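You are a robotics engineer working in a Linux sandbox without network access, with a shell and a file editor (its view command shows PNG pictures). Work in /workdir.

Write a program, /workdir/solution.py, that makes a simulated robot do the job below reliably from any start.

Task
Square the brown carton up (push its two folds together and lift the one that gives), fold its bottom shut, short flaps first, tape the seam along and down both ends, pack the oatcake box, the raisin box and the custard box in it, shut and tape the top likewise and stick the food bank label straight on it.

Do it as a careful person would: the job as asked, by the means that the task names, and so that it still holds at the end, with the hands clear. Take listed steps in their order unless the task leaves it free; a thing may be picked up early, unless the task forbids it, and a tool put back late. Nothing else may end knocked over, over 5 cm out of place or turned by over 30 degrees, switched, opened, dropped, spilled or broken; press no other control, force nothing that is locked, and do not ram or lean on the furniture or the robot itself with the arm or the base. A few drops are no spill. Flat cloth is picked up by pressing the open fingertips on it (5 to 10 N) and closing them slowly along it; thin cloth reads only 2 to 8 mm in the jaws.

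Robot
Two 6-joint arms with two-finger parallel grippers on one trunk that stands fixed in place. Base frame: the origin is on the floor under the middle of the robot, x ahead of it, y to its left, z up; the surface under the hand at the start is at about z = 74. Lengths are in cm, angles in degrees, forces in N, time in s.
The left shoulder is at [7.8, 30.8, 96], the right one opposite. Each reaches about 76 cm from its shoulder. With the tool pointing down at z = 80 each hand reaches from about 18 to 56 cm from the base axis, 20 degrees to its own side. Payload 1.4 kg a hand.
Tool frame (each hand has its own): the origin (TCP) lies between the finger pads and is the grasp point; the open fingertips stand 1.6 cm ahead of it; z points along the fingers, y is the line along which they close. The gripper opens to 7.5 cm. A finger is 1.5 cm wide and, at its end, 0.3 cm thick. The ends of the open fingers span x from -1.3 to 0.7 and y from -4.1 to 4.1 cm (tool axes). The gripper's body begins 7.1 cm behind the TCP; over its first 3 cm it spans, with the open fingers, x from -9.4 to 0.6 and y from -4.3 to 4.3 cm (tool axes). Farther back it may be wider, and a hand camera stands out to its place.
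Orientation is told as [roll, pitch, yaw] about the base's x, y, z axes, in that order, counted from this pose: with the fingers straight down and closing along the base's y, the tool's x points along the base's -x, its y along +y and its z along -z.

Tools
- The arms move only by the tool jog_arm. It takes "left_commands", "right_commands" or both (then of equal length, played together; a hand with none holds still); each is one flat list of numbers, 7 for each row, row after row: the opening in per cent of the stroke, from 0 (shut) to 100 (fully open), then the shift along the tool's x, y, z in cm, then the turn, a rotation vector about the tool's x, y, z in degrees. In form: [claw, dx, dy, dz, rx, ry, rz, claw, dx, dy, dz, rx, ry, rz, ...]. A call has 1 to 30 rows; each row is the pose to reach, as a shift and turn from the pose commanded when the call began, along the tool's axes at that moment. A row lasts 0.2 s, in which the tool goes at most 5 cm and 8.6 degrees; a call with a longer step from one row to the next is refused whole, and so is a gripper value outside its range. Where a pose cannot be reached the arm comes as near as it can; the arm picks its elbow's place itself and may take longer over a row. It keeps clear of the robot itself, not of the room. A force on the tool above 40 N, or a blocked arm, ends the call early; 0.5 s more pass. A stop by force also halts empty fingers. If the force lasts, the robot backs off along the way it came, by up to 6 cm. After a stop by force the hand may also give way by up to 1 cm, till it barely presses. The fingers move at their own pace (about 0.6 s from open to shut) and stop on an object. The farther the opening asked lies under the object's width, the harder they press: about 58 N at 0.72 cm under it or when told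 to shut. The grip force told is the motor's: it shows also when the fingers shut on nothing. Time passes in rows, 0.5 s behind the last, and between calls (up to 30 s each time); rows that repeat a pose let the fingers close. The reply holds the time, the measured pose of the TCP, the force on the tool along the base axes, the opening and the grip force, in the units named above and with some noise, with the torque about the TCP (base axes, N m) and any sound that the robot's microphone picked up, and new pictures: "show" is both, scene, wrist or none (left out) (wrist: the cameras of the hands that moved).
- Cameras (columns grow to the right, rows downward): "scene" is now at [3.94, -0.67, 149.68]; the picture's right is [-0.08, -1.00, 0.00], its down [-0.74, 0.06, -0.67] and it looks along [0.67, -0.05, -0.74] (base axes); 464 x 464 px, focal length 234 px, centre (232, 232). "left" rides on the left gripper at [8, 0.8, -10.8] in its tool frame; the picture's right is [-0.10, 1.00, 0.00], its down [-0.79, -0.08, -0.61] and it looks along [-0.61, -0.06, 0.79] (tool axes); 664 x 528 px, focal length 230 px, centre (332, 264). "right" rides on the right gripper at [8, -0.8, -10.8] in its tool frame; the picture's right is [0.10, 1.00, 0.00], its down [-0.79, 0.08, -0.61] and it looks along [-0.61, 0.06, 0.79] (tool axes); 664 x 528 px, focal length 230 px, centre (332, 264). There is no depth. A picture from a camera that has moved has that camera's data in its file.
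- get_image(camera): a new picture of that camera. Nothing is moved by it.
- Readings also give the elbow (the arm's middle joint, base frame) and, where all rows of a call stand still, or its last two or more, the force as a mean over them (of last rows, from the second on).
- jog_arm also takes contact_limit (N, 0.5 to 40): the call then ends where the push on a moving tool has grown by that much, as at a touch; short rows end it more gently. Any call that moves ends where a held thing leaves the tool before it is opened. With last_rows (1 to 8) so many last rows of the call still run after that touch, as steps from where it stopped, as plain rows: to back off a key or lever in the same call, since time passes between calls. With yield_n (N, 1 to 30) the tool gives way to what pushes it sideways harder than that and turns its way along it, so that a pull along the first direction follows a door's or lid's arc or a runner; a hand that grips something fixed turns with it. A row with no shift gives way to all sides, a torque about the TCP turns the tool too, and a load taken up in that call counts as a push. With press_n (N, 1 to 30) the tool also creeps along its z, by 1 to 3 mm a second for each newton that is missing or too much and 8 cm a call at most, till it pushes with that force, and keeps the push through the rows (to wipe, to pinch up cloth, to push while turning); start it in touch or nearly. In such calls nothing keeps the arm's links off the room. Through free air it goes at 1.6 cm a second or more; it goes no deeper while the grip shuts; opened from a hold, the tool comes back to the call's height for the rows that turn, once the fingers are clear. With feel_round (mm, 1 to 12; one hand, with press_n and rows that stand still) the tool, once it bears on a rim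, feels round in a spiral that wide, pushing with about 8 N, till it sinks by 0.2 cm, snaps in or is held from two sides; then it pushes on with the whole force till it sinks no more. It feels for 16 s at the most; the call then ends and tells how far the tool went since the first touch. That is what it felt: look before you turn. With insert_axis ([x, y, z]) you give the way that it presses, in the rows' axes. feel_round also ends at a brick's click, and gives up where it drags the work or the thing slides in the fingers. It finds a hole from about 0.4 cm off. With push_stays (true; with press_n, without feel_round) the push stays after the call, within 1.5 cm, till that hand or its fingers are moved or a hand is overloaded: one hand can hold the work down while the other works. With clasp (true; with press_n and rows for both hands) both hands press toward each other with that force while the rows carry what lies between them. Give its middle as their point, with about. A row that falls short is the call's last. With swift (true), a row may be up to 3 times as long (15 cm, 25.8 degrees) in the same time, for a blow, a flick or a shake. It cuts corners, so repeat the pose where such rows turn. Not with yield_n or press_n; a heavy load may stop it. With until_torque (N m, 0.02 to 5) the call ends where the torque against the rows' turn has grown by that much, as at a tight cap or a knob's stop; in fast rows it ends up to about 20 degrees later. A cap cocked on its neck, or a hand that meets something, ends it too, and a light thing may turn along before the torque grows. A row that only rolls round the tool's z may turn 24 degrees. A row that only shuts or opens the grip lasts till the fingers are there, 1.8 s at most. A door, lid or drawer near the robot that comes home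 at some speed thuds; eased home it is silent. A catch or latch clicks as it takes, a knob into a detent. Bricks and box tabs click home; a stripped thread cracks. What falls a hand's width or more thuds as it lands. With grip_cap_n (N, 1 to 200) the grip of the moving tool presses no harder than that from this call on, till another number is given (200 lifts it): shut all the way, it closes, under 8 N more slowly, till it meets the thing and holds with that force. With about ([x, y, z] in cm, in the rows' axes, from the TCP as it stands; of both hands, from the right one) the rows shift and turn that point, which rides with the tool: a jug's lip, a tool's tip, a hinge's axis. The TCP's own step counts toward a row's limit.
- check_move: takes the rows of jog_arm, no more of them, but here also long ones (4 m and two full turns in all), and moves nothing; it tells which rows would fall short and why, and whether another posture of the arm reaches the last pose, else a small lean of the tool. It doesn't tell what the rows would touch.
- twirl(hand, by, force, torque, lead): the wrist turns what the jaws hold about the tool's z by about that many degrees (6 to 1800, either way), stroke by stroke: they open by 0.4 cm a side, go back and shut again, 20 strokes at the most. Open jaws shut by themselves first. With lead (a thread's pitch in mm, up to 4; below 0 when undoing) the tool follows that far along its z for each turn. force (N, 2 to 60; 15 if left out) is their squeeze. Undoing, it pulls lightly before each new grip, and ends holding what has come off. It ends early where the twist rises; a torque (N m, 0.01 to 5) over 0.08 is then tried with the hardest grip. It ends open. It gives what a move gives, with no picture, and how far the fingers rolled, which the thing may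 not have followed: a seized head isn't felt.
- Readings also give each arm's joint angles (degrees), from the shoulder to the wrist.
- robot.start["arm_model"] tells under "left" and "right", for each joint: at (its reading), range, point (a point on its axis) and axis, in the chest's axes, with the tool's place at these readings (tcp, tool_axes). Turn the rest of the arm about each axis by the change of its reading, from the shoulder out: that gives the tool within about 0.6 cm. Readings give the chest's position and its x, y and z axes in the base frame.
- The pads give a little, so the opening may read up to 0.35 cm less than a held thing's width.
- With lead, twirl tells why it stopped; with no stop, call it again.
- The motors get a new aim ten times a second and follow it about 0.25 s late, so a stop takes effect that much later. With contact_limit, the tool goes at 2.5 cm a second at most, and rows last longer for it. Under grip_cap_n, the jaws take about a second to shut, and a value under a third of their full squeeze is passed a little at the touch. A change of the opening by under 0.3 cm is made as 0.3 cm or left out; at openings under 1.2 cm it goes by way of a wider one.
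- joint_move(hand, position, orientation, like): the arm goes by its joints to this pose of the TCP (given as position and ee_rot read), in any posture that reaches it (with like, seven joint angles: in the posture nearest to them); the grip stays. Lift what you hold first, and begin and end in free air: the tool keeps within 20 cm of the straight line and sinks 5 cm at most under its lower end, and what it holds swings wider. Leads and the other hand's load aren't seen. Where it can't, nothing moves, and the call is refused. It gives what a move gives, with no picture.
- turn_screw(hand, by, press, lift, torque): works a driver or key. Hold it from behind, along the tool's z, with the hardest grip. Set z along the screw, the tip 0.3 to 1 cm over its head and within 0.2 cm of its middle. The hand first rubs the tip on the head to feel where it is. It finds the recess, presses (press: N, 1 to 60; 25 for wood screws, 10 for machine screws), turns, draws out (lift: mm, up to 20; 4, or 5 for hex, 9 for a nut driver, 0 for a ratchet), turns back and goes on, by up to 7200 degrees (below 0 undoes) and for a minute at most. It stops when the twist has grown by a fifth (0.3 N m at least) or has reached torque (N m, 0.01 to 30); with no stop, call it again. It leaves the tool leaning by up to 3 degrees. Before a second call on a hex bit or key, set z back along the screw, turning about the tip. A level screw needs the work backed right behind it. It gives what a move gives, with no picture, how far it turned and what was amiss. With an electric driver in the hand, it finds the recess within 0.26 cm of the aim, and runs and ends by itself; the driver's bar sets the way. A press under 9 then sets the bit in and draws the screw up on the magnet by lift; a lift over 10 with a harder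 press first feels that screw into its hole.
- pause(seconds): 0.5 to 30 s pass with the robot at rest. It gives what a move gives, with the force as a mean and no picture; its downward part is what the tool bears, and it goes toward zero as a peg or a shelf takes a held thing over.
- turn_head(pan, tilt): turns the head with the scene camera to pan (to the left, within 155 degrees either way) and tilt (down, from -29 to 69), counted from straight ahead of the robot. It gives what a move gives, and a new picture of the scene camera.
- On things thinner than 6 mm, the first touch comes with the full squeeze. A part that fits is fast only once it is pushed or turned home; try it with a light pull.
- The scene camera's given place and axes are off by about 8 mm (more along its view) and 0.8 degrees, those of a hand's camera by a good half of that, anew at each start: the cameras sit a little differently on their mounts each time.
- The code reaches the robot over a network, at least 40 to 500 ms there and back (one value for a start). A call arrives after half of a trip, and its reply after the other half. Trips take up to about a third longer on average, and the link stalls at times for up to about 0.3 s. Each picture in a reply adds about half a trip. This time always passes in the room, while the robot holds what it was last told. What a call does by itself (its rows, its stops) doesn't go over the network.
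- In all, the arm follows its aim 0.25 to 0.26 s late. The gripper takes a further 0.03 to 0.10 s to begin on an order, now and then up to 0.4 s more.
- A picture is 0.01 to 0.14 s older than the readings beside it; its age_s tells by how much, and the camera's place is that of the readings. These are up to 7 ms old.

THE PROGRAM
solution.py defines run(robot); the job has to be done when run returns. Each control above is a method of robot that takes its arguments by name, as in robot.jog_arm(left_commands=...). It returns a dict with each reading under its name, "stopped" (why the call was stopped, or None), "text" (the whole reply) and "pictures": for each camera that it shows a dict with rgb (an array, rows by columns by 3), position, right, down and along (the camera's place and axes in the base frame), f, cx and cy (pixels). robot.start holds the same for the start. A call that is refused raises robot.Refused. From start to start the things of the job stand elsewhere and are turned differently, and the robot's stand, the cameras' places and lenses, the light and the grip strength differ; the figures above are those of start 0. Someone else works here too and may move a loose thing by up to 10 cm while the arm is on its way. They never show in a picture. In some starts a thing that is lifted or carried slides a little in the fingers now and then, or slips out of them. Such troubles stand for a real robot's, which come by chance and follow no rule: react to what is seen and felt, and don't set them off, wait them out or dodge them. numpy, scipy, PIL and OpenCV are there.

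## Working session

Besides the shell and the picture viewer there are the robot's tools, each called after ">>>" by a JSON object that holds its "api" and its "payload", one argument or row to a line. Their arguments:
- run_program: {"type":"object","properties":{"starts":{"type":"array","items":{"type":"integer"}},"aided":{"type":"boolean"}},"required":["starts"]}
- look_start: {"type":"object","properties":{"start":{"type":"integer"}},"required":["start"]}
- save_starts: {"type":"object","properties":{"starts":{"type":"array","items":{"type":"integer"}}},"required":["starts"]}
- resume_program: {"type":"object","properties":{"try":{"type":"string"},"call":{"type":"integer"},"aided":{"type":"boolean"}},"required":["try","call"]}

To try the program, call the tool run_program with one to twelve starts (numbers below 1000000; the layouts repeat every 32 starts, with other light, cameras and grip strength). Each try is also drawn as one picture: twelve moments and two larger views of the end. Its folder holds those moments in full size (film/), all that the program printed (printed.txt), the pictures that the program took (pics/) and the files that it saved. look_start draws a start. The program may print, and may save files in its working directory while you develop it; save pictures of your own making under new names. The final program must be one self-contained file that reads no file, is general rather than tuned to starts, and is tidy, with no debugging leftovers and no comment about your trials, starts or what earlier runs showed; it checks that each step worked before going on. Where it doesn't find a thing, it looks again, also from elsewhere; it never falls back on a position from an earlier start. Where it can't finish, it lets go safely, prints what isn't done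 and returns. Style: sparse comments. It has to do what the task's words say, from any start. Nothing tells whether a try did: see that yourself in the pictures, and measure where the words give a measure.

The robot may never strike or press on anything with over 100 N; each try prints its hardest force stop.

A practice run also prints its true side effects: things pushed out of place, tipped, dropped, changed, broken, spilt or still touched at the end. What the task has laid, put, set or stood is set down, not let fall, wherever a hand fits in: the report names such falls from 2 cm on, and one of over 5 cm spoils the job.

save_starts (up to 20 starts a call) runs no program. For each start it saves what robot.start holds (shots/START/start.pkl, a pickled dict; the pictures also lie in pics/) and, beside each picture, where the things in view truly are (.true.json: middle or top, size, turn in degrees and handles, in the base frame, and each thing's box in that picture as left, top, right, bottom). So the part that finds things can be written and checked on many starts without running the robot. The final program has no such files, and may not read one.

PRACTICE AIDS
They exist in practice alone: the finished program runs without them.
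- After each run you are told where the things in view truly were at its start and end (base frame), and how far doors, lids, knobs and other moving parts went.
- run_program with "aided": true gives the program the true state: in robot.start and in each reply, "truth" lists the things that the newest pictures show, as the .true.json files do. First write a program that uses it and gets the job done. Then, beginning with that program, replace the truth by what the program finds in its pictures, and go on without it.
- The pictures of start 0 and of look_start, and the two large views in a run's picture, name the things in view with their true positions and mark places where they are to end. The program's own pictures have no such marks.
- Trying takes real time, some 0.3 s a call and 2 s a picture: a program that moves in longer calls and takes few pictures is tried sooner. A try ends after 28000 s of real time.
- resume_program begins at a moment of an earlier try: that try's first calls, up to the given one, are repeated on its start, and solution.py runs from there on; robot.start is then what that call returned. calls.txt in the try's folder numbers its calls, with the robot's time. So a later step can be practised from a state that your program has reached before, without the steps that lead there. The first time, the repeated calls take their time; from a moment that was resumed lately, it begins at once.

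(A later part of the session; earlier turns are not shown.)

```bash
cd /workdir && cat src/poses.py
```

```text
# ---------------------------------------------------------------- the things, and the hands' poses on them

TABLE = 74.0
LONG, WIDE, WALL, FLAP = 11.2, 7.7, 10.1, 7.5
FLAT, TUBE, LYING = A(25.2, 37.4, 1.3), A(25.2, 22.8, 15.8), A(17.9, 22.8, 15.8)
UPTURNED, UPRIGHT = 17.7, 10.6
LONG_STEPS = 12, 18, 24, 30, 36, 43, 50, 58, 66, 74, 82, 90
BOXES = {'oatcake box': A(13, 5.6, 4), 'raisin box': A(10, 5.4, 3.6), 'custard box': A(11, 5.5, 4.2)}
LABEL, FEEDER = A(11.4, 7.6, 7.5), A(11.8, 12, 7.5)
HOLDS = {'oatcake box': (-1, -10), 'raisin box': (0, -10), 'custard box': (-2.2, 0)}
GUN_GRIP = frame(A(cos(60), 0, -sin(60)), A(1, 0, 1))
HEAD = {'pan': 0, 'tilt': 69}
LOOKOUT = {hand: Aim((30, 36 * s, 108), lean(-35 * s, 12), TCP, grip=100) for hand, s in SIDE.items()}
HANDLE, HUB, ROLLER = A(2.3, 0, -0.8), A(12.8, 2.7, 0), A(23.4, -3.4, 0)
GUN_BALLS = np.array([[-4, 0, 0, 2.2], [0, 0, 0, 2.2], [4, 0, 0, 2.2], [*HUB, 5.6], [18, -1, 0, 3.5], [*ROLLER, 2]])


class Gun(Block):
    """The tape gun lying on its side, told by the middle of its handle."""

    def __init__(self, foot, yaw, size=(0, 0, 0)):
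        super().__init__(foot, yaw, size)

    def rim(self):
        return np.array([[*self.at(x, y, 2.9), r] for x, y, _, r in GUN_BALLS])

    def gap(self, s):
        return apart(self.rim(), s)


class Tumbled(Gun):
    """The tape gun in any way that it can come to rest, told by its roll; a lie is its roll and pitch."""
    LIES = (0, 0), (180, 0), (90, 7), (90, -129), (90, 158)

    def __init__(self, foot, yaw, lie):
        super().__init__(foot, yaw)
        self.lie, self.axes = lie, self.W @ rotv(X * lie[0]) @ rotv(Z * lie[1])
        self.hub = self.foot + Z * (5.6 * abs(sin(lie[0])) + 2.9 * abs(cos(lie[0])))

    def at(self, x=0, y=0, z=0):
        return self.hub + self.axes @ (A(x, y, z - 2.9) - HUB)


def eased(hand, aim):
    """The aim with the tool leant outward just as far as the arm needs."""
    axis = unit(np.cross(aim.p - A(6, 30 * SIDE[hand], 0), Z))
    leant = (aim.but(R=rotv(axis * tilt) @ aim.R) for tilt in range(0, 46, 3))
    return next((a for a in leant if a.joints(hand)[1] > 3), aim)


def box_aim(box, grasp, up=0, grip=None):
    """grasp: how far the jaws sit from the middle, and their pitch, side lean and turn on the box."""
    shift, pitch, side, turn = grasp
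    W = box.W @ rotv(Z * turn)
    R = W @ rpy(side, pitch, 0)
    tcp = W @ A(shift, -side / 60, box.size[2] - 0.4 - abs(side) / 40)
    return Aim(box.at(z=up), R, -R.T @ tcp, grip=grip)


def pack_grasps(name):
    return [(*HOLDS[name], 0, turn) for turn in (0, 180)]


def pack_way(carton, size, count):
    """The jaws' way down between the standing flaps, for the first, second or third box."""
    z = size[2] + 0.3
    if count == 2:
        return [eased('left', Aim(carton.at(-3.2, -2, z + up), carton.W @ DOWN, TCP)) for up in (20, 15, 11, 6.5, 3.7)]
    x, tilt = ((-3.3, 11), (3.6, -13))[count]
    way = [(0, 1.5, 25, 0), (0, 1.5, 15, 0), (0, 1.5, 9.2, 0), (0.8, -1.1, 9.2, 0), (1, -1.2, 7.2, 2), (1, -2.2, z + 1.8, 10), (1, -2.3, z + 0.4, 10)]
    return [eased('left', Aim(carton.at(x * k, y, h), carton.W @ rotv(Y * tilt * k) @ lean(-90, pitch), TCP)) for k, y, h, pitch in way]


def off_body(hand, aims, margin):
    """The first of the aims that keeps so far from the robot's base plate, or else the last."""
    def gap(aim):
        q = aim.joints(hand)[0]
        return off_plate(balls(hand, q + give(hand, q, aim.p, aim.f), (aim.grip or 0) * 0.075))

    return next((aim for aim in aims if gap(aim) > margin), aims[-1])


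def drag_aim(flat, hand, z, f=(0, 0, 0)):
    R = lean(-40, 25) if hand == 'left' else lean(15, 15)
    aim = eased(hand, Aim(flat.at(-2, 14 * SIDE[hand], z), R, f=(0, 0, -6), grip=0))
    return off_body(hand, [aim.but(R=rotv(Y * tilt) @ aim.R) for tilt in range(0, 21, 2)], 2.5).but(f=f)


def pin_aims(flat):
    """The left fingertip on the lower layer's near edge: as it feels its way, and as it holds, leant clear of the rising walls."""
    def aim(x, f, pitch, side=28, roll=100):
        R = rotv(-Y * pitch) @ rotv(-X * side) @ lean(0, 0, -roll)
        return Aim(flat.at(x - 12.6, 6.3), flat.W @ R, f=flat.W @ A(*f), grip=0)

    holds = [aim(1, (3, 0, -19), *way) for way in ((31,), (29,), (28, 30, 95), (28, 32, 90))]
    return off_body('left', [aim(-1.6, (0, 0, -11), pitch) for pitch in range(26, 8, -2)], 0.9), off_body('left', holds, 0.8)


def raise_aim(flat, floor, angle, out=0, f=0):
    """The right hand's lower finger under the fold that gives, with its wall raised to an angle."""
    up, r = np.interp(angle, [0, 20, 60, 90], [0, 0.8, 1.6, 0]), np.interp(angle, [60, 90], [15, 13.4])
    inward = A(0, sin(angle), cos(angle))
    p = A(np.interp(angle, [45, 100], [-9, 1.5]), -3.75 - r * cos(angle), floor + r * sin(angle))
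    p -= inward * (0.35 + out) if angle > 60 else Y * out
    forward = np.interp(flat.at(-10, -18.7)[0], [28, 38], [-8, 22])
    R = rotv(X * np.interp(angle, [0, 30, 80, 140], [48, 45, 25, 20])) @ lean(0, np.interp(angle, [30, 100], [forward, 2]))
    return Aim(flat.at(*p), flat.W @ R, TIP - A(0, 3.8, up), flat.W @ (Y if angle < 90 else inward) * f, 100)


def upend_aim(lying, angle, pitch=None, depth=2.5, up=0.5, grip=0):
    """The right jaws round the upper near flap, with the carton tipped over its far edge by an angle."""
    length = lying.size[0]
    R = rotv(Y * (pitch or np.clip(angle, 27, 84))) @ frame(A(cos(30), sin(30), 0), A(sin(30), -cos(30), 0))
    return Aim(lying.at(length / 2, 0, up) + lying.W @ rotv(Y * angle) @ A(depth - length, -1.5, 15.4), lying.W @ R, TCP, grip=grip)


def corner(carton, skew, far, left):
    """The foot of one corner of the standing carton, with its end walls so many degrees out of square."""
    return carton.at(far * WIDE * cos(skew), left * LONG + far * WIDE * sin(skew))


def flap_axes(carton, hand, long, angle):
    """A folding flap's outward normal, and the way from its crease to its edge."""
    out = carton.W @ (-X if long else Y) * SIDE[hand]
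    return np.array([out * cos(angle) + Z * sin(angle), Z * cos(angle) - out * sin(angle)])


def flap_aim(carton, hinge, hand, long, angle, out=0, push=0, down=0):
    s, axes = SIDE[hand], flap_axes(carton, hand, long, angle)
    if long:
        way = np.interp(carton.foot[0] + carton.yaw * 0.3 + hinge * 0.4, [47, 53], [91, 73])
        out += (s < 0) * 2.3 * cos(way) * max(1 - angle / 45, 0)
        p = carton.at(-s * WIDE, 2 * s - 1 - (hinge == UPRIGHT), hinge) + A(0.5 + out, np.interp(angle, [30, 90], [6, 5.5])) @ axes
        tilt = np.interp(carton.foot[0], [36, 39], [54, 60]) if hinge == UPTURNED else np.interp(angle, [30, 58, 90], [54, 50, 34])
        R, at = lean(0, tilt) if s > 0 else lean(way, 57), TIP
    else:
        p = carton.at(0, s * LONG, hinge - 0.4) + A(0.3 + out, 5.9) @ axes
        R, at = lean(-s * 90, np.interp(angle, [0, 45, 90, 135, 152], [18, 22, 30, 28, 18])), TIP - X * np.interp(angle, [20, 60], [0.7, 0])
    return Aim(p, carton.W @ R, at, -push * axes[0] - Z * down, 100 * (s > 0 or not long))


def hold_aim(carton, hinge, z, f=0, brace=0):
    return Aim(carton.at(0, 8.3, hinge + z), carton.W @ lean(-90, 34), f=carton.W @ A(0, -brace, -f), grip=100)


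def swivel_aim(gun, turn, up=0, grip=None):
    return eased('right', Aim(gun.at(2, 0, 2.9 + up), gun.W @ lean(turn, 0), TCP, grip=grip))


def gun_aim(gun, up=0, grip=100):
    return Aim(gun.at(*HANDLE) + Z * (2.9 + up), gun.W @ GUN_GRIP, TCP, grip=grip)


def roller_aim(carton, hinge, roller, y, z, fy=0, fz=0):
    R = np.column_stack([-Z, -Y, -X]) @ GUN_GRIP
    return Aim(carton.at(0, y, hinge + z), carton.W @ R, roller, carton.W @ A(0, fy, fz), 0)


def inspect_aim(carton, hinge):
    return eased('right', Aim(carton.at(0, -LONG - 11, hinge + 3), carton.W @ lean(90, 55), TCP, grip=100))


def clasp_aim(centre, way, reach, hand, tilt, out=0, f=0, lead=0):
    """A shut fingertip on the wall whose normal heads `way` (the left hand's), or on the one opposite."""
    outward = SIDE[hand] * A(cos(way), sin(way), 0)
    p = centre + outward * (reach + 0.4 + out) + np.cross(Z, outward) * lead
    return eased(hand, Aim(p, lean(-SIDE[hand] * 74, tilt), f=-outward * f, grip=0))


def shove_aim(carton, hand, way, out=0):
    """A shut fingertip by the end of the near wall (way 1) or the far one (way -1)."""
    s, finger = SIDE[hand], 2.4 if carton.size[2] > 12 else 1.3
    return eased(hand, Aim(carton.at(-way * (WIDE + finger + out), s * 8.3, 7.5), carton.W @ lean(-s * (90 - 6 * way), 52), grip=0))


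def topple_aim(carton, edge, hand, angle, out=0, f=0):
    """A shut fingertip as a pivot on an end wall, with the carton tipped over its far edge by an angle."""
    s, k = SIDE[hand], np.interp(angle, [0, 40], [0, 1])
    W = rotv(Z * carton.yaw * (1 - k))
    p = carton.at(WIDE) * (1 - k) + edge * k + W @ rotv(Y * angle) @ A(-12.3, s * (LONG + 0.4 + out), 12)
    return Aim(p, W @ rotv(-Y * 12) @ rotv(-X * 42 * s) @ DOWN, f=-W @ Y * s * f, grip=0)


def label_aim(label, hand, depth, up, grip, tilt):
    return Aim(label.at(depth - 5.7, 0, 7.5 + up), label.W @ lean(0, tilt, 90 * SIDE[hand]), grip=grip)


def stick_aim(place, hand, tilt, back, up, grip=0):
    s = SIDE[hand]
    return Aim(place.at(0, s * (3.8 + back), up), place.W @ lean(-90 * s, tilt, 90 * s), grip=grip)


def rub_aim(place, hand, x, y, up, f=0):
    s = SIDE[hand]
    return Aim(place.at(x, s * y, up), place.W @ lean(-90 * s, 40), f=-Z * f, grip=0)


def spacing(a, b):
    return min(a.gap(b.rim()), b.gap(a.rim()))


def blend(a, b, t, period=180):
    return type(a)(a.foot + (b.foot - a.foot) * t, a.yaw + wrap(b.yaw - a.yaw, period) * t, a.size)
```

```bash
cd /workdir && cat src/bot.py src/dev.py src/main.py
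```

```text
# ---------------------------------------------------------------- motion

HANDS = ('left', 'right')
TCP, TIP = A(0, 0, 0), A(-0.1, 0, 1.6)
CLEAR = 3.0


class Trouble(Exception):
    pass


class Aim:
    """Where the tool point `at` is to be, the tool's axes, the force it exerts and the grip."""

    def __init__(self, p, R, at=TIP, f=(0, 0, 0), grip=None):
        self.p, self.R, self.at, self.f, self.grip = A(*p), R, A(*at), A(*f), grip

    def point(self, at):
        return self.p + self.R @ (at - self.at)

    def but(self, by=(0, 0, 0), **changes):
        aim = Aim(**{**vars(self), **changes})
        aim.p = aim.p + A(*by)
        return aim

    def joints(self, hand):
        return ik(hand, self.point(TCP), self.R)


REST = {hand: Aim((17, 47 * s, 101), lean(55 * s, 8), TCP) for hand, s in SIDE.items()}


class Arm:
    def __init__(self, hand, reading):
        self.hand, self.load, self.held, self.loose, self.way_out = hand, None, None, False, []
        self.grip = 100 if reading[hand + '_grip_width'] > 7 else 0
        self.read(reading)
        self.settle()

    def read(self, reading):
        hand = self.hand
        self.p, self.R = A(*reading[hand + '_position']), rpy(*reading[hand + '_ee_rot'])
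        self.force, self.width = A(*reading[hand + '_force']), reading[hand + '_grip_width']

    def settle(self):
        self.sent = self.p, self.R
        self.aim = Aim(self.p, self.R, TCP, grip=self.grip)
        self.q, self.play, self.trim = self.aim.joints(self.hand)[0], np.zeros(6), np.zeros(6)

    def point(self, at=None):
        return self.p + self.R @ (self.aim.at if at is None else at)

    def command(self, aim):
        """The pose to ask for, so that the soft joints come to rest at the aim."""
        q = aim.joints(self.hand)[0]
        self.play = np.clip(self.play + (q - self.q) / 0.12, -1, 1)
        self.trim = self.trim * np.exp(-norm(q - self.q) / 40)
        self.q, self.aim, self.grip = q, aim, aim.grip
        ask = q + self.play * FRICTION + self.trim + give(self.hand, q, aim.p, aim.f)
        if self.load:
            ask += give(self.hand, q, aim.point(self.load[1]), self.load[0] * Z)
        return fk(self.hand, np.clip(ask, LIMITS[:, 0] + 0.7, LIMITS[:, 1] - 0.7))


def between(hand, a, b, t, swing):
    f = a.f + (b.f - a.f) * t
    if swing:
        qa, qb = a.joints(hand)[0], b.joints(hand)[0]
        p, R = fk(hand, qa + (qb - qa) * t)
        return Aim(p + R @ b.at, R, b.at, f, b.grip)
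    start = a.point(b.at)
    return Aim(start + (b.p - start) * t, a.R @ rotv(logr(a.R.T @ b.R) * t), b.at, f, b.grip)


def span(a, b, step, turn):
    return max(norm(b[0] - a[0]) / step, norm(logr(a[1].T @ b[1])) / turn)


class Body:
    def __init__(self, robot):
        self.robot, self.last = robot, robot.start
        self.arm = {hand: Arm(hand, robot.start) for hand in HANDS}
        self.left, self.right = self.arm['left'], self.arm['right']

    def blocks(self):
        return [Block((60, 0, 64), 0, (90, 200, 10))]

    def take(self, reply):
        self.last = reply
        for arm in self.arm.values():
            arm.read(reply)
        return reply

    def move(self, left=None, right=None, step=4.0, turn=7.5, hold=0, swing=False, **options):
        """Runs the hands through their aims together; False if the robot stopped short."""
        ways = {h: list(w) if isinstance(w, (list, tuple)) else [w]
                for h, w in zip(HANDS, (left, right)) if w is not None}
        rows = {h: [] for h in ways}
        for k in range(max(map(len, ways.values()))):
            legs, count = {}, 1
            for h, way in ways.items():
                a, b = self.arm[h].aim, way[min(k, len(way) - 1)]
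                b = b.but(grip=a.grip) if b.grip is None else b
                poses = [between(h, a, b, t, swing) for t in np.linspace(0, 1, 5 if swing else 2)]
                poses = [(m.point(TCP), m.R) for m in poses]
                length = sum(span(p, q, step, turn) for p, q in zip(poses, poses[1:]))
                legs[h], count = (a, b), max(count, int(np.ceil(max(length, norm(b.f - a.f) / 2.5))))
            for i in range(1, count + 1):
                for h, (a, b) in legs.items():
                    rows[h].append((*self.arm[h].command(between(h, a, b, i / count, swing)), b.grip))
        return self.play({h: r + r[-1:] * hold for h, r in rows.items()}, **options)

    def play(self, rows, **options):
        queue, at = [], {h: self.arm[h].sent for h in rows}
        for row in zip(*rows.values()):
            row = dict(zip(rows, row))
            count = int(max(span(at[h], row[h], 4.9, 8.4) for h in row)) + 1
            for t in np.arange(1, count + 1) / count:
                queue.append({h: (at[h][0] + (p - at[h][0]) * t, at[h][1] @ rotv(logr(at[h][1].T @ R) * t), grip)
                              for h, (p, R, grip) in row.items()})
            at = row
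        for i in range(0, len(queue), 30):
            part, commands = queue[i:i + 30], {}
            for h in rows:
                p, R = self.arm[h].sent
                commands[h + '_commands'] = [float(v) for row in part for v in
                                             (row[h][2], *(R.T @ (row[h][0] - p)), *logr(R.T @ row[h][1]))]
                self.arm[h].sent = part[-1][h][:2]
            try:
                reply = self.take(self.robot.jog_arm(**commands, **options))
            except self.robot.Refused:
                reply = {'stopped': 'refused', 'text': ''}
            lost = re.search(r'row (\d+) \((\w+) hand\): the held thing left', reply['text'])
            if lost and self.arm[lost[2]].loose:
                return self.play_on(queue[i + int(lost[1]) - 1:], **options)
            short = re.findall(r'short by ([\d.]+) cm and ([\d.]+) degrees', reply['text'])
            if reply['stopped'] or any(float(cm) > 1 or float(degrees) > 5 for cm, degrees in short):
                for h in HANDS if reply['stopped'] else rows:
                    self.arm[h].settle()
                return False
        return True

    def play_on(self, queue, **options):
        """The jaws can't tell whether they hold paper or loose card, so such a stop means nothing."""
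        rows = {h: [row.get(h, (*arm.sent, arm.grip)) for row in queue] for h, arm in self.arm.items()}
        for arm in self.arm.values():
            arm.sent = arm.p, arm.R
        return self.play(rows, **options)

    def steady(self, *hands, within=0.15, tries=3):
        """Trims the joints of hands in free air until the readings meet the aims."""
        for _ in range(tries):
            rows = {}
            for h in hands:
                arm = self.arm[h]
                if norm(arm.point(arm.aim.at) - arm.aim.p) > within:
                    error = arm.q - ik(h, arm.p, arm.R)[0]
                    off = np.abs(error) > 0.1
                    arm.trim = arm.trim + np.where(off & (arm.play * error > 0), np.clip(error, -3, 3), 0)
                    arm.play = np.where(off, np.sign(error), arm.play)
                    rows[h] = [(*arm.command(arm.aim), arm.grip)]
            if not rows or not self.play(rows):
                break

    def shape(self, hand, q):
        arm = self.arm[hand]
        s = balls(hand, q, arm.grip * 0.075)
        if arm.held is None:
            return s
        p, R = fk(hand, q)
        return np.vstack([s, np.column_stack([p + arm.held[:, :3] @ R.T, arm.held[:, 3]])])

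    def leeway(self, q, hands):
        s = {h: self.shape(h, q[h]) for h in HANDS}
        moving = np.vstack([s[h] for h in hands])
        return min(apart(*s.values()) - 1, off_plate(moving) + 1, *(b.gap(moving) for b in self.blocks()))

    def routes(self, start, goal):
        def raised(q, by, hands):
            return {h: q[h] + A(0, -by, 0, 0, 0, 0) * (h in hands) for h in HANDS}

        both = [h for h in HANDS if goal[h] is not start[h]]
        rest = {h: REST[h].joints(h)[0] if h in both else start[h] for h in HANDS}
        stops = [[]] + [[{**start, h: goal[h]}] for h in both if len(both) == 2] + [[rest], [rest, {**goal, 'left': rest['left']}]]
        for middle in stops:
            for up, down in ((0, 0), (0, 10), (10, 0), (10, 10), (10, 22), (22, 10), (22, 22), (35, 35)):
                way = [start, *middle, goal]
                path = [start]
                for a, b in zip(way, way[1:]):
                    hands = [h for h in HANDS if a[h] is not b[h]]
                    path += [raised(a, up, hands)] * (up > 0) + [raised(b, down, hands)] * (down > 0) + [b]
                yield path

    def travel(self, left=None, right=None, **options):
        """Swings the hands to their aims on a way that keeps clear of everything known."""
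        aims = {h: aim for h, aim in zip(HANDS, (left, right)) if aim is not None}
        for h, aim in aims.items():
            self.arm[h].grip = max(self.arm[h].grip, aim.grip or 0)
        start = {h: self.arm[h].q for h in HANDS}
        goal = {**start, **{h: aim.joints(h)[0] for h, aim in aims.items()}}
        ends = [(q, min(self.leeway(q, aims), CLEAR) - 0.4) for q in (start, goal)]
        best = -np.inf, None
        for path in self.routes(start, goal):
            worst = 0
            for a, b in zip(path, path[1:]):
                count = int(max(np.abs(a[h] - b[h]).max() for h in aims) / 4) + 2
                for t in np.arange(1, count + 1) / count:
                    q = {h: a[h] + (b[h] - a[h]) * t for h in HANDS}
                    need = min(CLEAR, *(gap + 0.04 * max(norm(q[h] - end[h]) for h in aims) for end, gap in ends))
                    worst = min(worst, self.leeway(q, aims) - need)
                    if worst < best[0]:
                        break
            if worst > best[0]:
                best = worst, path
            if worst == 0:
                break
        if best[0] < -2:
            raise Trouble('no free way for the arms')
        ways = {h: [Aim(*fk(h, q[h]), TCP, grip=aim.grip) for q in best[1][1:-1]] + [aim] for h, aim in aims.items()}
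        if not self.move(**ways, swing=True, **options):
            raise Trouble('an arm was stopped on its way')

    def rest(self, *hands):
        away = [h for h in hands or HANDS if norm(self.arm[h].q - REST[h].joints(h)[0]) > 1]
        if away:
            self.travel(**{h: REST[h] for h in away})
        for h in away:
            self.align(self.arm[h])

    def align(self, arm):
        """Gives the robot a whole pose again if the rows, which are relative, have drifted off it."""
        if span(arm.sent, (arm.p, arm.R), 1.2, 2.5) > 1:
            note(self, 'align', arm.hand, arm.sent[0] - arm.p, logr(arm.sent[1].T @ arm.R))
            try:
                self.take(self.robot.joint_move(hand=arm.hand, position=arm.sent[0].tolist(), orientation=to_rpy(arm.sent[1]).tolist(),
                                                like=np.insert(arm.q, 2, 0).tolist()))
            except self.robot.Refused:
                arm.settle()
            note(self, 'align', arm.hand, arm.sent[0] - arm.p, logr(arm.sent[1].T @ arm.R))

import pickle, base64, sys, time
np.set_printoptions(precision=1, suppress=True, linewidth=200)
DRY = False; MOUNT27 = {'left': A(-0.16, 0.27, -0.78, 0, 0, 0), 'right': A(-0.44, -0.14, 0.09, 0, 0, 0)}; WHITE27 = {'left': A(175.4, 164.3, 152.7), 'right': A(200.3, 181.6, 166.)}
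KNOWN = ('t:', 'left_', 'right_', 'chest', 'head', 'left joints', 'right joints', 'stops so far')
PTS = {'brown carton': (0, -7.7, 0), 'brown carton left wall': (11.2, 0, 0), 'brown carton right wall': (-11.2, 0, 0), 'brown carton back wall': (0, 7.7, 0)}
def flapstr(T): return ' '.join(''.join(w[0] for w in n.split()[2:]) + f"={t['now']:.0f}" for n, t in sorted(T.items()) if 'now' in t and abs(t['now']) > 1.5 and abs(t['now'] - 90) > 0.7 and n.split()[2:] not in (['back', 'wall'], ['right', 'wall']))
FULL = open('full.txt', 'w'); _print = print
def out(s, loud=True):
    s = s.replace('  ', ' ').replace('[ ', '['); FULL.write(s + '\n'); FULL.flush()
    if loud: _print(s)
def print(*a): out(' '.join(map(str, a)))
def note(b, tag, *more):
    T = {t['name']: t for t in b.last.get('truth', [])}
    if tag == 'survey': more = [f"{k[:3]}{v.foot[:2]}{v.yaw:.0f}" for k, v in b.things.items() if k != 'carton']
    if tag == 'carton': c = b.things['carton']; more = [c.foot[:2], round(c.yaw, 1), f"h{c.size[2]:.1f} a{c.angle:.0f} fit{c.fit:.2f}"]
    if tag in ('roller', 'roll', 'lined') and 'handles' in T.get('red tape gun', ()):
        g = T['red tape gun']; h = A(*g['handles'][0]); d = A(*g['centre']) - h
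        ex = unit(rotv(X * 10.5) @ d); r = h + 23.4 * ex - 3.4 * np.cross(-X, ex)
        W = [A(*t['centre']) for n, t in T.items() if n in ('brown carton left wall', 'brown carton right wall')]
        F = [A(*t['centre']) for n, t in T.items() if n.split()[2:] in ([s, 'bottom' if b.hinge > 15 else 'top', 'flap'] for s in ('front', 'back'))]
        more = (*more, 'true', r - Z * (TABLE + b.hinge), g['tilt'], 'walls', [w[:2].tolist() for w in W], np.mean(F, 0)[:2] if len(F) == 2 else '')
    s = f"[{tag} t{b.last['t']:.0f}] " + ' '.join(f"{m[:3]}{T[m]['centre']} y{T[m]['yaw']:.0f} t{T[m]['tilt']}" if isinstance(m, str) and m in T else f'{m:.2f}' if isinstance(m, float) else str(m) for m in more)
    for h, a in b.arm.items():
        if norm(a.aim.p - REST[h].p) > 1: s += f" {h[0].upper()}e{a.point(a.aim.at) - a.aim.p}"
    out(s + ' ' + flapstr(T), tag in LOUD)
LOUD = ()
_take = Body.take
def take(s, reply):
    for l in reply['text'].split('\n'):
        if l and not l.startswith(KNOWN): out(f"   ! t{reply['t']:.0f} " + l[:200], 'heard' not in l or 'thud' in l)
    return _take(s, reply)
Body.take = take
_standing = standing
def standing(*a): f = _standing(*a); f.key = a; return f
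def plain(v):
    if isinstance(v, Form): return {'__form': getattr(v, 'key', None) or next(k for k in ('FLAT_FORM', 'TUBE_FORM', 'LYING_FORM') if globals()[k] is v)}
    if isinstance(v, dict): return {k: plain(x) for k, x in v.items()}
    if isinstance(v, (list, tuple)): return type(v)(plain(x) for x in v)
    if type(v).__name__ in globals() and hasattr(v, '__dict__'): return {'__class': type(v).__name__, **plain({k: x for k, x in vars(v).items() if k not in ('sight', 'robot', 'last', 'left', 'right') and not k.startswith('_')})}
    return v
def build(v):
        if '__form' in v: k = v['__form']; return globals()[k] if isinstance(k, str) else standing(*(k + k[-1:] if len(k) == 3 else k))
        d = {k: build(x) for k, x in v.items() if k != '__class'}
        if '__class' in v:
            o = object.__new__(globals()[v['__class']]); o.__dict__.update(d); return o
        return d
    if isinstance(v, (list, tuple)): return type(v)(build(x) for x in v)
    return v
def checkpoint(b, tag):
    if not DRY: pickle.dump((b.last['t'], plain(b), {k: v for k, v in b.last.items() if k != 'pictures'}), open(f'ck_{tag}.pkl', 'wb'))
def restore(robot):
    b = object.__new__(Job); b.robot = robot
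    vars(b).update(vars(build(pickle.loads(base64.b64decode(RESUME))[1])))
    b.left, b.right = b.arm['left'], b.arm['right']
    if not isinstance(b.mount, dict): b.mount = {'scene': b.mount, **MOUNT27}; b.white = WHITE27
    for a in b.arm.values(): vars(a).setdefault('loose', False)
    vars(b).setdefault('holder', None); vars(b).setdefault('limp', STAGE in TAGS[:5])
    b.take(b.robot.start); b.look(); return b

TAGS = 'begin clear room square upend short1 long1 tape1 tape2 topple upright pack1 pack2 pack3 short2 long2 tape3 tape4 label smooth stow'.split()
def run(robot):
    b = restore(robot) if RESUME else Job(robot); stages = list(zip(TAGS, b.plan()))
    if RESUME: stages = stages[TAGS.index(STAGE) + 1:]
    for tag, (_, f, *args) in stages:
        try: b.attempt(f, *args, tries=TRIES)
        except Trouble as e: print('TROUBLE', tag, e, b.last['t']); break
        out(f"== {tag} {b.last['t']}", False); checkpoint(b, tag)
        if tag == UNTIL: break
    print('END', tag, b.last['t'])
    robot.get_image(camera='scene'); robot.turn_head(pan=150, tilt=-20)
```

```bash
cd /workdir && cat src/eyes.py
```

```text
# ---------------------------------------------------------------- vision

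PLATE_EDGES = 16.35, -8.2, 44.1, 85
KERNEL = np.ones((5, 5), np.uint8)


class View:
    """A picture with its camera."""

    def __init__(self, picture, mount=(0, 0, 0, 0, 0, 0)):
        self.picture, self.rgb = picture, np.asarray(picture['rgb'], np.float32)
        R = Rot.from_matrix(np.column_stack([picture[k] for k in ('right', 'down', 'along')])).as_matrix()
        self.R, self.p = R @ rotv(mount[3:]), A(*picture['position']) + R @ A(*mount[:3])
        self.f, self.centre = picture['f'], A(picture['cx'], picture['cy']) - 0.5

    def pixels(self, points):
        q = (np.asarray(points) - self.p) @ self.R
        return self.centre + self.f * q[..., :2] / np.maximum(q[..., 2:], 0.5)

    def rays(self, pixels):
        d = (np.asarray(pixels) - self.centre) / self.f
        return np.concatenate([d, np.ones_like(d[..., :1])], -1) @ self.R.T

    def onto(self, pixels, z):
        """Where the rays through these pixels meet a level."""
        d = self.rays(pixels)
        return self.p + d * (z - self.p[2]) / np.minimum(d[..., 2:], -0.01)


def sample(image, pixels):
    grid = np.float32(pixels).reshape(len(pixels), -1, 2)
    return cv2.remap(image, grid, None, cv2.INTER_LINEAR, borderMode=cv2.BORDER_REPLICATE).reshape(pixels.shape[:-1] + image.shape[2:])


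def grid(xs, ys, z):
    return np.stack(np.meshgrid(xs, ys, [z], indexing='ij'), -1)[:, :, 0]


def fit_mount(picture, edges, crossing, reaches, spread):
    """How a camera sits off its given pose, from points on known edges, each with its ways outward and along."""
    points, outward, along = np.array(edges).transpose(1, 0, 2)
    mount, camera = np.zeros(6), {**picture, 'rgb': 0}
    for reach in reaches:
        pixels = View(camera, mount).pixels(points[:, None] + outward[:, None] * np.linspace(-reach, reach, 81)[:, None])
        k, good = crossing(pixels)

        def misfit(m):
            view = View(camera, m)
            normal = np.cross(view.rays(pixels[np.arange(len(k)), k]), along)
            off = (((points - view.p) * normal).sum(1) / np.linalg.norm(normal, axis=1))[good]
            return np.r_[off / (1 + np.abs(off) * 4) ** 0.5 / 0.55, m / spread]

        mount = least_squares(misfit, mount).x
    return mount


def find_mount(picture):
    """The scene camera's mount, from the edges of the robot's own dark base plate."""
    def crossing(pixels):
        grey = sample(View(picture).rgb.mean(2), pixels)
        dark, light = np.median(grey[:, :15], 1), np.percentile(grey[:, -25:], 60, 1)
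        k = (grey > (dark + light)[:, None] / 2).argmax(1)
        return k, (light > dark * 1.5) & (dark < np.median(dark) * 1.4) & (k > 5)

    front, back, side, level = PLATE_EDGES
    edges = [(A(front, y, level), X, Y) for y in np.arange(-38, 39, 1.5)]
    edges += [(A(back, s * y, level), -X, Y) for y in np.arange(14, 39, 1.0) for s in (1, -1)]
    edges += [(A(x, s * side, level), Y * s, X) for x in np.r_[-6.5:0:0.4, 13.8:15.3:0.3] for s in (1, -1)]
    return fit_mount(picture, edges, crossing, (3.5, 1.6, 1.2), A(0.5, 0.5, 1.2, 0.6, 0.6, 0.6))


def table_shade(view):
    """The table's own colour as it drifts across the picture, and on the whole."""
    h, w = view.rgb.shape[:2]
    pixels = view.pixels(grid(np.arange(22, 78, 1.5), np.arange(-70, 46, 1.5), TABLE)).reshape(-1, 2)
    pixels = pixels[((pixels > 0) & (pixels < (w - 1, h - 1))).all(1)]
    colour = np.log(sample(cv2.blur(view.rgb, (3, 3)), pixels) + 1)
    low, high = pixels.min(0), pixels.max(0)

    def terms(p):
        u, v = np.moveaxis((np.clip(p, low, high) - low) / (high - low) - 0.5, -1, 0)
        return np.stack([u * 0 + 1, u, v, u * u, u * v, v * v], -1)

    white = np.median(colour[colour[:, 2] >= np.percentile(colour[:, 2], 60)], 0)
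    colour -= white
    k, M = np.zeros((6, 3)), terms(pixels)
    for limit in (0.2, 0.12, 0.07, 0.05):
        off = colour - M @ k
        good = (np.abs(off.mean(1)) < limit * 1.5) & (np.ptp(off, axis=1) < limit * 0.7)
        k = np.linalg.solve(M[good].T @ M[good] + np.diag([0.1, 0.3, 0.3, 0.6, 0.6, 0.6]), M[good].T @ colour[good])
    return np.exp(white + terms(np.stack(np.meshgrid(np.arange(w), np.arange(h)), -1)) @ k), np.exp(white + colour[good].mean(0))


def ramp(v, low, high):
    return np.clip((v - low) / (high - low), 0, 1)


def colours(shade):
    """How much each pixel looks like each of the job's materials, from 0 to 1."""
    r, g, b = np.moveaxis(shade, -1, 0)
    total = r + g + b + 0.25
    red, yellow = (r - g) / total, (g - b) / total
    warm = ramp(red + yellow, 0.02, 0.115) * ramp(yellow - 0.25 * red, -0.01, 0.015)
    raisin = ramp(yellow - red, 0.04, 0.1) * ramp(yellow, 0.04, 0.09)
    return {'oatcake box': ramp(-red - yellow, 0.03, 0.11) * ramp(-yellow, 0.01, 0.04),
            'raisin box': raisin,
            'custard box': ramp(red, 0.02, 0.07) * ramp(-yellow - 0.1 * red, -0.005, 0.012),
            'red': ramp(red - yellow, 0.07, 0.16) * ramp(yellow + 0.12 * red, -0.005, 0.012),
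            'card': warm * (1 - raisin),
            'warmth': red + yellow,
            'light': r + g + b,
            'dark': ramp(total, 3, 1.4) * ramp(red + yellow, 0.04, 0.02),
            'table': ramp(total, 2.5, 2.9) * ramp(np.abs(red) + np.abs(yellow), 0.04, 0.025) * ramp(red, -0.02, -0.008)}


def blobs(mask, join=1):
    """The pixels of each patch in a mask, largest first."""
    solid = np.uint8(mask > 0.5)
    count, labels = cv2.connectedComponents(cv2.dilate(solid, np.ones((join, join), np.uint8)))
    return sorted((np.argwhere((labels == i) & (solid > 0))[:, ::-1] for i in range(1, count)), key=len, reverse=True)


def fingers(shade):
    return np.uint8((shade.max(2) < 0.5) & (np.abs(colours(shade)['warmth'] - 0.01) < 0.075))


def find_hand_mount(picture, white, arm):
    """How a hand's camera sits off its given place, from the tips of the open fingers."""
    view = View(picture)
    dark = cv2.medianBlur(fingers(cv2.blur(view.rgb, (3, 3)) / np.float32(white)), 5)
    tips, found = [arm.point(A(0.15, s * 4, 1.6)) for s in (1, -1)], []
    for u, v in np.int32(view.pixels(tips)):
        pixels = max(blobs(dark[v - 22:v + 45, u - 30:u + 30]), key=len, default=np.zeros((1, 2)))
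        found.append(pixels[pixels[:, 1] < pixels[:, 1].min() + 3].mean(0) + (u - 30, v - 22))
    fit = least_squares(lambda m: np.r_[(View(picture, (*m, 0, 0, 0)).pixels(tips) - found).ravel(), m * 2], np.zeros(3))
    return np.r_[fit.x * (fit.cost < 25), 0, 0, 0]


def paint(shape, outlines, zoom=1, holes=0):
    """Fills the hulls of some sets of pixels; the last ones may be holes."""
    canvas = np.zeros(shape[:2], np.uint8)
    for i, pixels in enumerate(outlines):
        points = np.int32(np.clip((np.asarray(pixels) + 0.5) * zoom - 0.5, -9e3, 9e3) * 16)
        cv2.fillConvexPoly(canvas, cv2.convexHull(points), int(i < len(outlines) - holes), shift=4)
    return canvas


def match(view, mask, model, starts, steps, seen, holes=0):
    """Moves a model of convex solids until its outline fits a mask; returns its numbers and the share that fits."""
    pixels = np.vstack([view.pixels(solid) for start in starts for solid in model(*start)])
    margin = max(np.ptp(pixels, axis=0).max() * 0.3, 8)
    low = np.int32(np.clip(pixels.min(0) - margin, 0, A(*mask.shape[::-1]) - 2))
    high = np.int32(np.maximum(pixels.max(0) + margin, low + 2))
    window = np.s_[low[1]:high[1], low[0]:high[0]]
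    zoom = int(np.clip(380 / (high - low).max(), 1, 6))
    gain = (2 * mask[window] - 1) * seen[window]
    gain = cv2.resize(cv2.GaussianBlur(np.float32(gain), (0, 0), 0.9), None, fx=zoom, fy=zoom)

    def cover(numbers):
        return paint(gain.shape, [view.pixels(solid) - low for solid in model(*numbers)], zoom, holes)

    def score(numbers):
        canvas = cover(numbers)
        return cv2.mean(gain, canvas)[0] * cv2.countNonZero(canvas)

    def climb(numbers, sizes):
        best = score(numbers)
        for size in sizes:
            for _ in range(12):
                moves = [numbers + s * size * step for step in np.diag(steps) for s in (1, -1)]
                moves += [(a + b) - numbers for a, b in combinations(sorted(moves, key=score)[-3:], 2)]
                top, move = max(((score(m), m) for m in moves), key=lambda m: m[0])
                if top <= best:
                    break
                best, numbers = top, move
        return best, numbers

    rough = sorted((A(*start) for start in starts), key=score)[-3:]
    numbers = climb(max((climb(start, (1, 0.5)) for start in rough), key=lambda m: m[0])[1], (0.25, 0.12, 0.06))[1]
    inside, patch = cover(numbers) > 0, gain > 0
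    return numbers, (inside & patch).sum() / max((inside & (gain < 0) | patch).sum(), 1)


def filled(mask, pixels):
    """A patch with its print and its holes filled in."""
    hull = paint(mask.shape, [pixels])
    return np.maximum(mask * cv2.dilate(hull, np.ones((3, 3), np.uint8)), cv2.erode(hull, np.ones((3, 3), np.uint8)))


def cuboid(size):
    return lambda x, y, yaw: [Block((x, y, TABLE), yaw, size - A(0.5, 0.5, 0)).corners()]


def drum(gun, radius, levels):
    return [gun.at(HUB[0] + radius * cos(a), HUB[1] + radius * sin(a), z) for a in range(0, 360, 30) for z in levels]


def handle(gun):
    return [gun.at(*corner) for corner in product((-5.8, 6.6), (-1.05, 1.05), (1.6, 4.2))]


def red_parts(x, y, yaw):
    gun = Gun((x, y, TABLE), yaw)
    return [drum(gun, 3.7, [5.6]), handle(gun)]


def gun_parts(gun):
    """The handle, the roll, and the tape on its way to the roller."""
    return [handle(gun), drum(gun, 5.5, (0.6, 5.3)), [gun.at(x, y, z) for x, y in ((17.1, 6.1), (24.3, -3), (22.8, -4.4)) for z in (0.6, 5.3)]]


def feeder_parts(x, y, yaw):
    """The feeder's body, and the white part of the label on it."""
    label = Block((x, y, TABLE), yaw, LABEL)
    return [Block(label.at(2.6), yaw, FEEDER).corners(), Block(label.at(-1.1, 0, 7.5), yaw, (9.2, 7.6, 0)).corners()]


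def tube_parts(x, y, yaw, angle):
    tube, angle = Block((x, y, TABLE), yaw, TUBE), max(angle, 15)
    return [[tube.at(u, v - up * cos(angle), up * sin(angle) + 0.4 * (up > 0)) for u in (-12.3, 12.3) for v in (-11.1, 11.1) for up in (0, 15.2)]]


class Form:
    """A state of the carton: its size, and a model of its outline with the numbers to try."""

    def __init__(self, size, model=None, turns=range(-90, 90, 15), more=((),)):
        self.size, self.model, self.turns, self.more = size, model or cuboid(size), turns, more


def standing(hinge, short=90, near=90, far=90):
    """The carton on end, with its upper flaps folded by so many degrees."""
    def parts(x, y, yaw):
        body = Block((x, y, TABLE), wrap(yaw, 180), (2 * WIDE - 0.1, 2 * LONG - 0.1, hinge + 0.2))
        flaps = [[body.at(s * (WIDE - r * sin(a)), v, hinge + r * cos(a)) for v in (-11, 11) for r in (0, FLAP)] for s, a in ((1, far), (-1, near))]
        flaps += [[body.at(u, s * (LONG - r * sin(short)), hinge + r * cos(short)) for u in (-7.5, 7.5) for r in (0, 7)] for s in (1, -1)]
        return [body.corners(), *flaps]

    return Form(A(2 * WIDE + 0.4, 2 * LONG + 0.4, hinge + max(FLAP * cos(min(near, far)), 0.3)), parts)


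def limp_parts(x, y, yaw, skew):
    """The carton on end with all its flaps out, when nothing holds it square."""
    body = Block((x, y, TABLE), yaw, TUBE)
    return [[corner(body, skew, u, v) + Z * z for u in (1, -1) for v in (1, -1) for z in (0, UPTURNED + FLAP - 0.2)]]


FLAT_FORM, LYING_FORM = Form(FLAT, cuboid(FLAT - (0.1, 0.4, 0.3))), Form(LYING, turns=range(-45, 46, 15))
TUBE_FORM = Form(TUBE, tube_parts, range(-30, 31, 15), [(a,) for a in (30, 60, 90)])
LIMP_FORM = Form(standing(UPTURNED, 0, 0, 0).size, limp_parts, more=[(0,), (20,), (-20,)])


def unfolded(carton, form):
    """The outline that a flat or opened carton has when flat, and how far its wall stands up."""
    return (carton, 0) if form is FLAT_FORM else (Block(carton.at(0, -7.6), carton.yaw, FLAT), carton.angle)


class Sight:
    """What one picture shows of the job's things; the finders give None for what they can't make out."""

    def __init__(self, view, white, arms=()):
        self.view, self.shade = view, view.rgb / np.float32(white)
        self.mask = colours(self.shade)
        self.seen = np.ones(view.rgb.shape[:2], np.uint8)
        for *centre, radius in arms:
            depth = (A(*centre) - view.p) @ view.R[:, 2]
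            if depth > radius:
                cv2.circle(self.seen, tuple(map(int, view.pixels(A(*centre)))), int(view.f * (radius + 0.7) / depth + 1), 0, -1)

    def area(self, points):
        return paint(self.seen.shape, [self.view.pixels(points)])

    def share(self, kind, points):
        return sample(self.mask[kind], self.view.pixels(np.array(points)))

    def patches(self, kind, region, least, join=0.3, seen=1):
        """Patches of a material within a region, at least so many square cm large."""
        def scale(p):
            return max((p - self.view.p) @ self.view.R[:, 2], 5) / self.view.f

        found = blobs(self.mask[kind] * self.area(region.corners()) * self.seen * seen, int(join / scale(region.foot)) + 1)
        return [p for p in found if len(p) * scale(self.view.onto(p.mean(0), TABLE + 3)) ** 2 > least]

    def table(self):
        """The table's front and left edge."""
        xs, ys = np.arange(45, 15, -0.25), np.arange(38, 75, 0.25)
        front = cv2.blur(self.share('table', grid(xs, np.arange(-55, 44, 0.25), TABLE)), (48, 3))
        edge = xs[np.argmin(front.max(1) > 0.8)] + 0.6
        side = self.share('table', grid(np.arange(edge + 3, edge + 45), ys, TABLE))
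        return edge, ys[np.argmin(side.mean(0) > 0.35)] - 0.3

    def box(self, name, region):
        """From close by, the box's size in the picture also tells its distance."""
        def model(x, y, yaw, nearer):
            return [Block((x, y, TABLE) + unit(ray) * nearer, yaw, BOXES[name] - A(1, 1, 0) * (0.2 if close else 0.5)).corners()]

        for pixels in self.patches(name, region, 10, 2)[:2]:
            middle = self.view.onto(pixels.mean(0), TABLE + 2.5)
            ray = self.view.p - middle
            close = norm(ray) < 25
            starts = [(*(middle - unit(ray) * back)[:2], yaw, 0) for yaw in range(0, 180, 15) for back in (0, 2.5, 5)[:1 + 2 * close]]
            numbers, fit = match(self.view, filled(self.mask[name], pixels), model, starts, (0.6, 0.6, 8, close), self.seen)
            if fit > 0.7:
                return Block((*model(*numbers)[0].mean(0)[:2], TABLE), wrap(numbers[2], 180), BOXES[name])
        return None

    def gun(self, region):
        patches = self.patches('red', region, 5)[:3]
        places = [self.view.onto(p.mean(0), TABLE + 4.5) for p in patches]
        starts = [(*a[:2], heading(b - a) - 12) for a, b in permutations(places, 2)]
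        starts += [(*(a - rotv(Z * yaw) @ X * 6)[:2], yaw) for a in places for yaw in range(-180, 180, 20)]
        if starts:
            mask = self.mask['red'] * cv2.dilate(paint(self.seen.shape, patches), KERNEL)
            (x, y, yaw), fit = match(self.view, mask, red_parts, starts, (1, 1, 5), self.seen)
            if fit > 0.65:
                return Gun((x, y, TABLE), wrap(yaw))
        return None

    def tumbled_gun(self, region, carton):
        """The gun after a fall, by its whole outline and by where it shows red."""
        def fitted(lie):
            def model(x, y, yaw):
                return gun_parts(Tumbled((x, y, TABLE), yaw, lie))

            starts = [(*(middle + rotv(Z * yaw) @ X * by)[:2], yaw) for yaw in range(0, 360, 15) for by in (-2, 2)]
            (x, y, yaw), fit = match(self.view, mask, model, starts, (1, 1, 5), seen)
            gun = Tumbled((x, y, TABLE), wrap(yaw), lie)
            facing = (self.view.p - gun.hub) @ gun.axes[:, 2] > 0
            model = self.area(handle(gun)) | self.area(drum(gun, 3.7, [5.6])) * facing
            gun.fit = fit + (model & red).sum() / max((model | red).sum(), 1) / 2
            return gun

        seen = self.seen * (1 - cv2.dilate(self.area(carton.corners()), KERNEL))
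        self.mask['gun'] = np.maximum(self.mask['red'], self.mask['card'])
        for pixels in self.patches('gun', region, 30, 2, seen)[:2]:
            near = cv2.dilate(paint(seen.shape, [pixels]), KERNEL) * seen
            mask, red = self.mask['gun'] * near, (self.mask['red'] > 0.5) & near
            middle = self.view.onto(pixels.mean(0), TABLE + 5.5)
            gun = max(map(fitted, Tumbled.LIES), key=lambda gun: gun.fit)
            self.dbg = [(g.lie, round(g.fit, 2)) for g in map(fitted, Tumbled.LIES)] if DRY else 0
            if gun.fit > 0.7:
                return gun
        return None

    def label(self, region):
        """The label on its feeder."""
        seen = self.seen * (self.mask['card'] < 0.5)
        for pixels in self.patches('dark', region, 50, 0.8)[:3]:
            x, y, _ = self.view.onto(pixels.mean(0), TABLE + 4)
            starts = [(x - 2, y, a) for a in range(-60, 61, 15)]
            mask = self.mask['dark'] * cv2.dilate(paint(seen.shape, [pixels]), KERNEL)
            (x, y, yaw), fit = match(self.view, mask, feeder_parts, starts, (1, 1, 8), seen, 1)
            white = self.area(feeder_parts(x, y, yaw)[1])
            if fit > 0.6 and cv2.mean(seen, white)[0] > 0.7 and cv2.mean(mask, white * seen)[0] < 0.4:
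                return Block((x, y, TABLE), yaw, LABEL)
        return None

    def label_again(self, label, R):
        """The label's place as seen from close by, set right across the fingers of a hand with the axes R."""
        def model(*by):
            return [part + R[:, :2] @ by for part in feeder_parts(*label.foot[:2], label.yaw)]

        by, fit = match(self.view, self.mask['dark'], model, [(0, 0)], (1, 1), self.seen * (self.mask['card'] < 0.5), 1)
        return Block(label.foot + R[:, :2] @ by * 0.8, label.yaw, LABEL) if fit > 0.5 else None

    def card(self, region, gun, form, guess=None):
        """The carton in a given form, with how well that fits; what the gun's roll covers is left out."""
        seen = self.seen * (1 - self.area(drum(gun, 6.2, (0, 5.8)))) if gun else self.seen
        patches = self.patches('card', region, 60, 0.3, seen)
        if not patches:
            return None
        x, y, _ = guess.foot if guess else self.view.onto(patches[0].mean(0), TABLE + form.size[2] / 2)
        near = self.area(Block((x, y, TABLE), 0, (46, 54, form.size[2])).corners())
        mask = cv2.morphologyEx(self.mask['card'] * near, cv2.MORPH_CLOSE, KERNEL)
        places = [(x, y, guess.yaw)] if guess else [(x + u, y + v, yaw) for yaw in form.turns for u, v in ((-2, 0), (1, 0), (0, 4), (0, -4))]
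        starts = [(*place, *more) for place in places for more in form.more]
        numbers = match(self.view, mask, form.model, starts, (1.5, 1.5, 6, 6)[:len(starts[0])], seen)[0]
        outline = paint(seen.shape, [self.view.pixels(part) for part in form.model(*numbers)])
        patch = np.zeros_like(seen)
        patch[tuple(patches[0].T[::-1])] = 1
        agreed = outline * np.maximum(cv2.dilate(np.uint8(mask > 0.5), KERNEL[:3, :3]), cv2.erode(outline, KERNEL, iterations=2))
        carton = Block((*numbers[:2], TABLE), wrap(numbers[2], 180), form.size)
        carton.angle, carton.fit = numbers[-1], (agreed * seen).sum() / max((np.maximum(patch, outline) * seen).sum(), 1)
        return carton

    def open_above(self, carton):
        """Whether the carton's dim inside shows at its top rather than at its near side."""
        x, _, z = carton.size
        faces = [[[carton.at(*point) for point in ((t * x / 2, y, z), (-x / 2, y, z * (1 + t) / 2))] for t in (-0.5, 0, 0.5)] for y in range(-7, 8)]
        top, near = np.median(self.share('light', faces), (0, 1))
        return top < near

    def near_flap(self, carton, hinge):
        """How far the near flap is folded, from how much it hides of the gap between the short ones."""
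        angles = range(-10, 46, 5)
        edge = [[carton.at(FLAP * sin(a) - WIDE, y, hinge + FLAP * cos(a)) for y in (-1.5, 0, 1.5)] for a in angles]
        light = np.median(self.share('light', edge) * (self.share('card', edge) > 0.5), 1)
        return angles[np.argmin([*(light[1:] > 0.7 * light[0]), False])]

    def tape(self, points, bare):
        """Which points look browner than the bare card does."""
        return self.share('warmth', points) > max(np.median(self.share('warmth', bare)), 0.08) * 1.24

    def taped(self, carton, height, side):
        """The share of one half of the seam that has tape on both its sides."""
        def strip(*xs):
            return [[carton.at(x, side * y, height) for x in xs] for y in np.arange(0.3, 10.1, 0.5)]

        return np.all([self.tape(strip(0.8 * s, 1.1 * s, 1.4 * s), strip(-5.5, 5.5)).any(1) for s in (1, -1)], 0).mean()

    def tape_down(self, carton, hinge):
        """How far the tape reaches down the right end wall."""
        def strip(*xs):
            return [[carton.at(x, -LONG, hinge + z) for x in xs] for z in np.arange(1, -6, -0.2)]

        return (self.tape(strip(*np.arange(-6, 6, 0.2)), strip(-5.5, 5.5)[15:]).sum(1) * 0.2 > 3).sum() * 0.2

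    def along_seam(self, carton, hinge):
        """A view from the carton's left end, set right by the carton's own edges."""
        def crossing(pixels):
            card = sample(self.mask['card'], pixels)
            inner, outer = (cv2.blur(np.float32(v), (7, 1)) for v in (card, (1 - card) * sample(self.seen, pixels)))
            step = inner[:, :-8] * outer[:, 8:]
            return (step - np.abs(np.arange(-36, 37)) / 150).argmax(1) + 4, step.max(1) > 0.6

        ways = carton.W.T
        edges = [(carton.at(s * WIDE, y, hinge + 0.1), ways[0] * s, ways[1]) for y in np.arange(-6, 11, 0.5) for s in (1, -1)]
        edges += [(carton.at(s * WIDE, LONG, hinge - z), ways[0] * s, ways[2]) for z in np.arange(0.5, 9, 0.4) for s in (1, -1)]
        edges += [(carton.at(s * x, -LONG, hinge + 0.2), ways[2], ways[0]) for x in np.arange(4, 7.1, 0.3) for s in (1, -1)]
        return View(self.view.picture, fit_mount(self.view.picture, edges, crossing, (3.5, 3, 2, 2), A(4, 4, 4, 20, 20, 20)))

    def roller(self, carton, hinge, y):
        """The middle of the roller as it hangs beyond the carton's right end, from the tape that runs round it."""
        view, xs, zs = self.along_seam(carton, hinge), np.arange(-8, 8, 0.15), np.arange(-1, 8, 0.15)
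        warmth = sample(self.mask['warmth'], view.pixels([[carton.at(x, y + 0.7, hinge + z) for z in zs] for x in xs]))
        end = np.pad(np.ones((32, 10), np.float32), ((6, 6), (4, 0)))
        score = cv2.matchTemplate(np.float32(warmth), end / end.sum() - (1 - end) / (1 - end).sum(), cv2.TM_CCORR)
        i, k = np.unravel_index(score.argmax(), score.shape)
        if score.max() < 0.04:
            return None
        return carton.at(xs[i + 21] - self.seam(view, carton, hinge, y + 0.7), y, hinge + zs[k + 4] + 0.7)

    def seam(self, view, carton, hinge, beyond):
        """How far aside the dark line of the seam heads, by the time it is beyond the right end."""
        xs = np.arange(-2.6, 2.7, 0.1)
        lines = [[carton.at(x * (LONG - y) / (LONG - beyond), y, hinge + 0.2) for y in np.arange(-10, -3.9, 0.25)] for x in xs]
        light = sample(self.mask['light'], view.pixels(lines)).mean(1)
        dip = 1 - light[6:-6] / np.minimum(light[:-12], light[12:])
        return xs[dip.argmax() + 6] * (dip.max() > 0.06)

    def label_end(self, guess, side):
        """The free end of the held label, against the card below it; the hand is on the given side."""
        xs, ys = np.arange(-6, 6, 0.15), np.arange(-4, 4, 0.15)
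        paper = 1 - self.share('card', [[guess.at(x, side * y) for y in ys] for x in xs])
        k = np.argmax(paper.sum(0) * 0.15 > 4.5)
        run = paper[:, k + 2:k + 6].mean(1) if 0 < k < len(ys) - 9 else xs * 0
        if not 6 < run.sum() * 0.15 < 9.5:
            return None
        middle = xs @ run / run.sum() - 0.5
        rows = np.abs(xs - middle) < 3.1
        slope, y = np.polyfit(xs[rows] - middle, side * (ys[k + 8] - paper[rows, :k + 8].sum(1) * 0.15), 1)
        return Block(guess.at(middle, y), guess.yaw + heading((1, slope)), LABEL)

    def stuck_label(self, carton, place):
        def model(x, y, yaw):
            return [Block((x, y, place.foot[2]), yaw, (LABEL[1], LABEL[0], 0)).corners()]

        top = self.area(Block(place.foot, place.yaw, (2 * WIDE - 1, 2 * LONG - 1.6, 0)).corners())
        (x, y, yaw), fit = match(self.view, 1 - self.mask['card'], model, [(*place.foot[:2], place.yaw)], (0.6, 0.6, 4), top)
        return Block((x, y, place.foot[2]), yaw, LABEL) if fit > 0.65 else None
```

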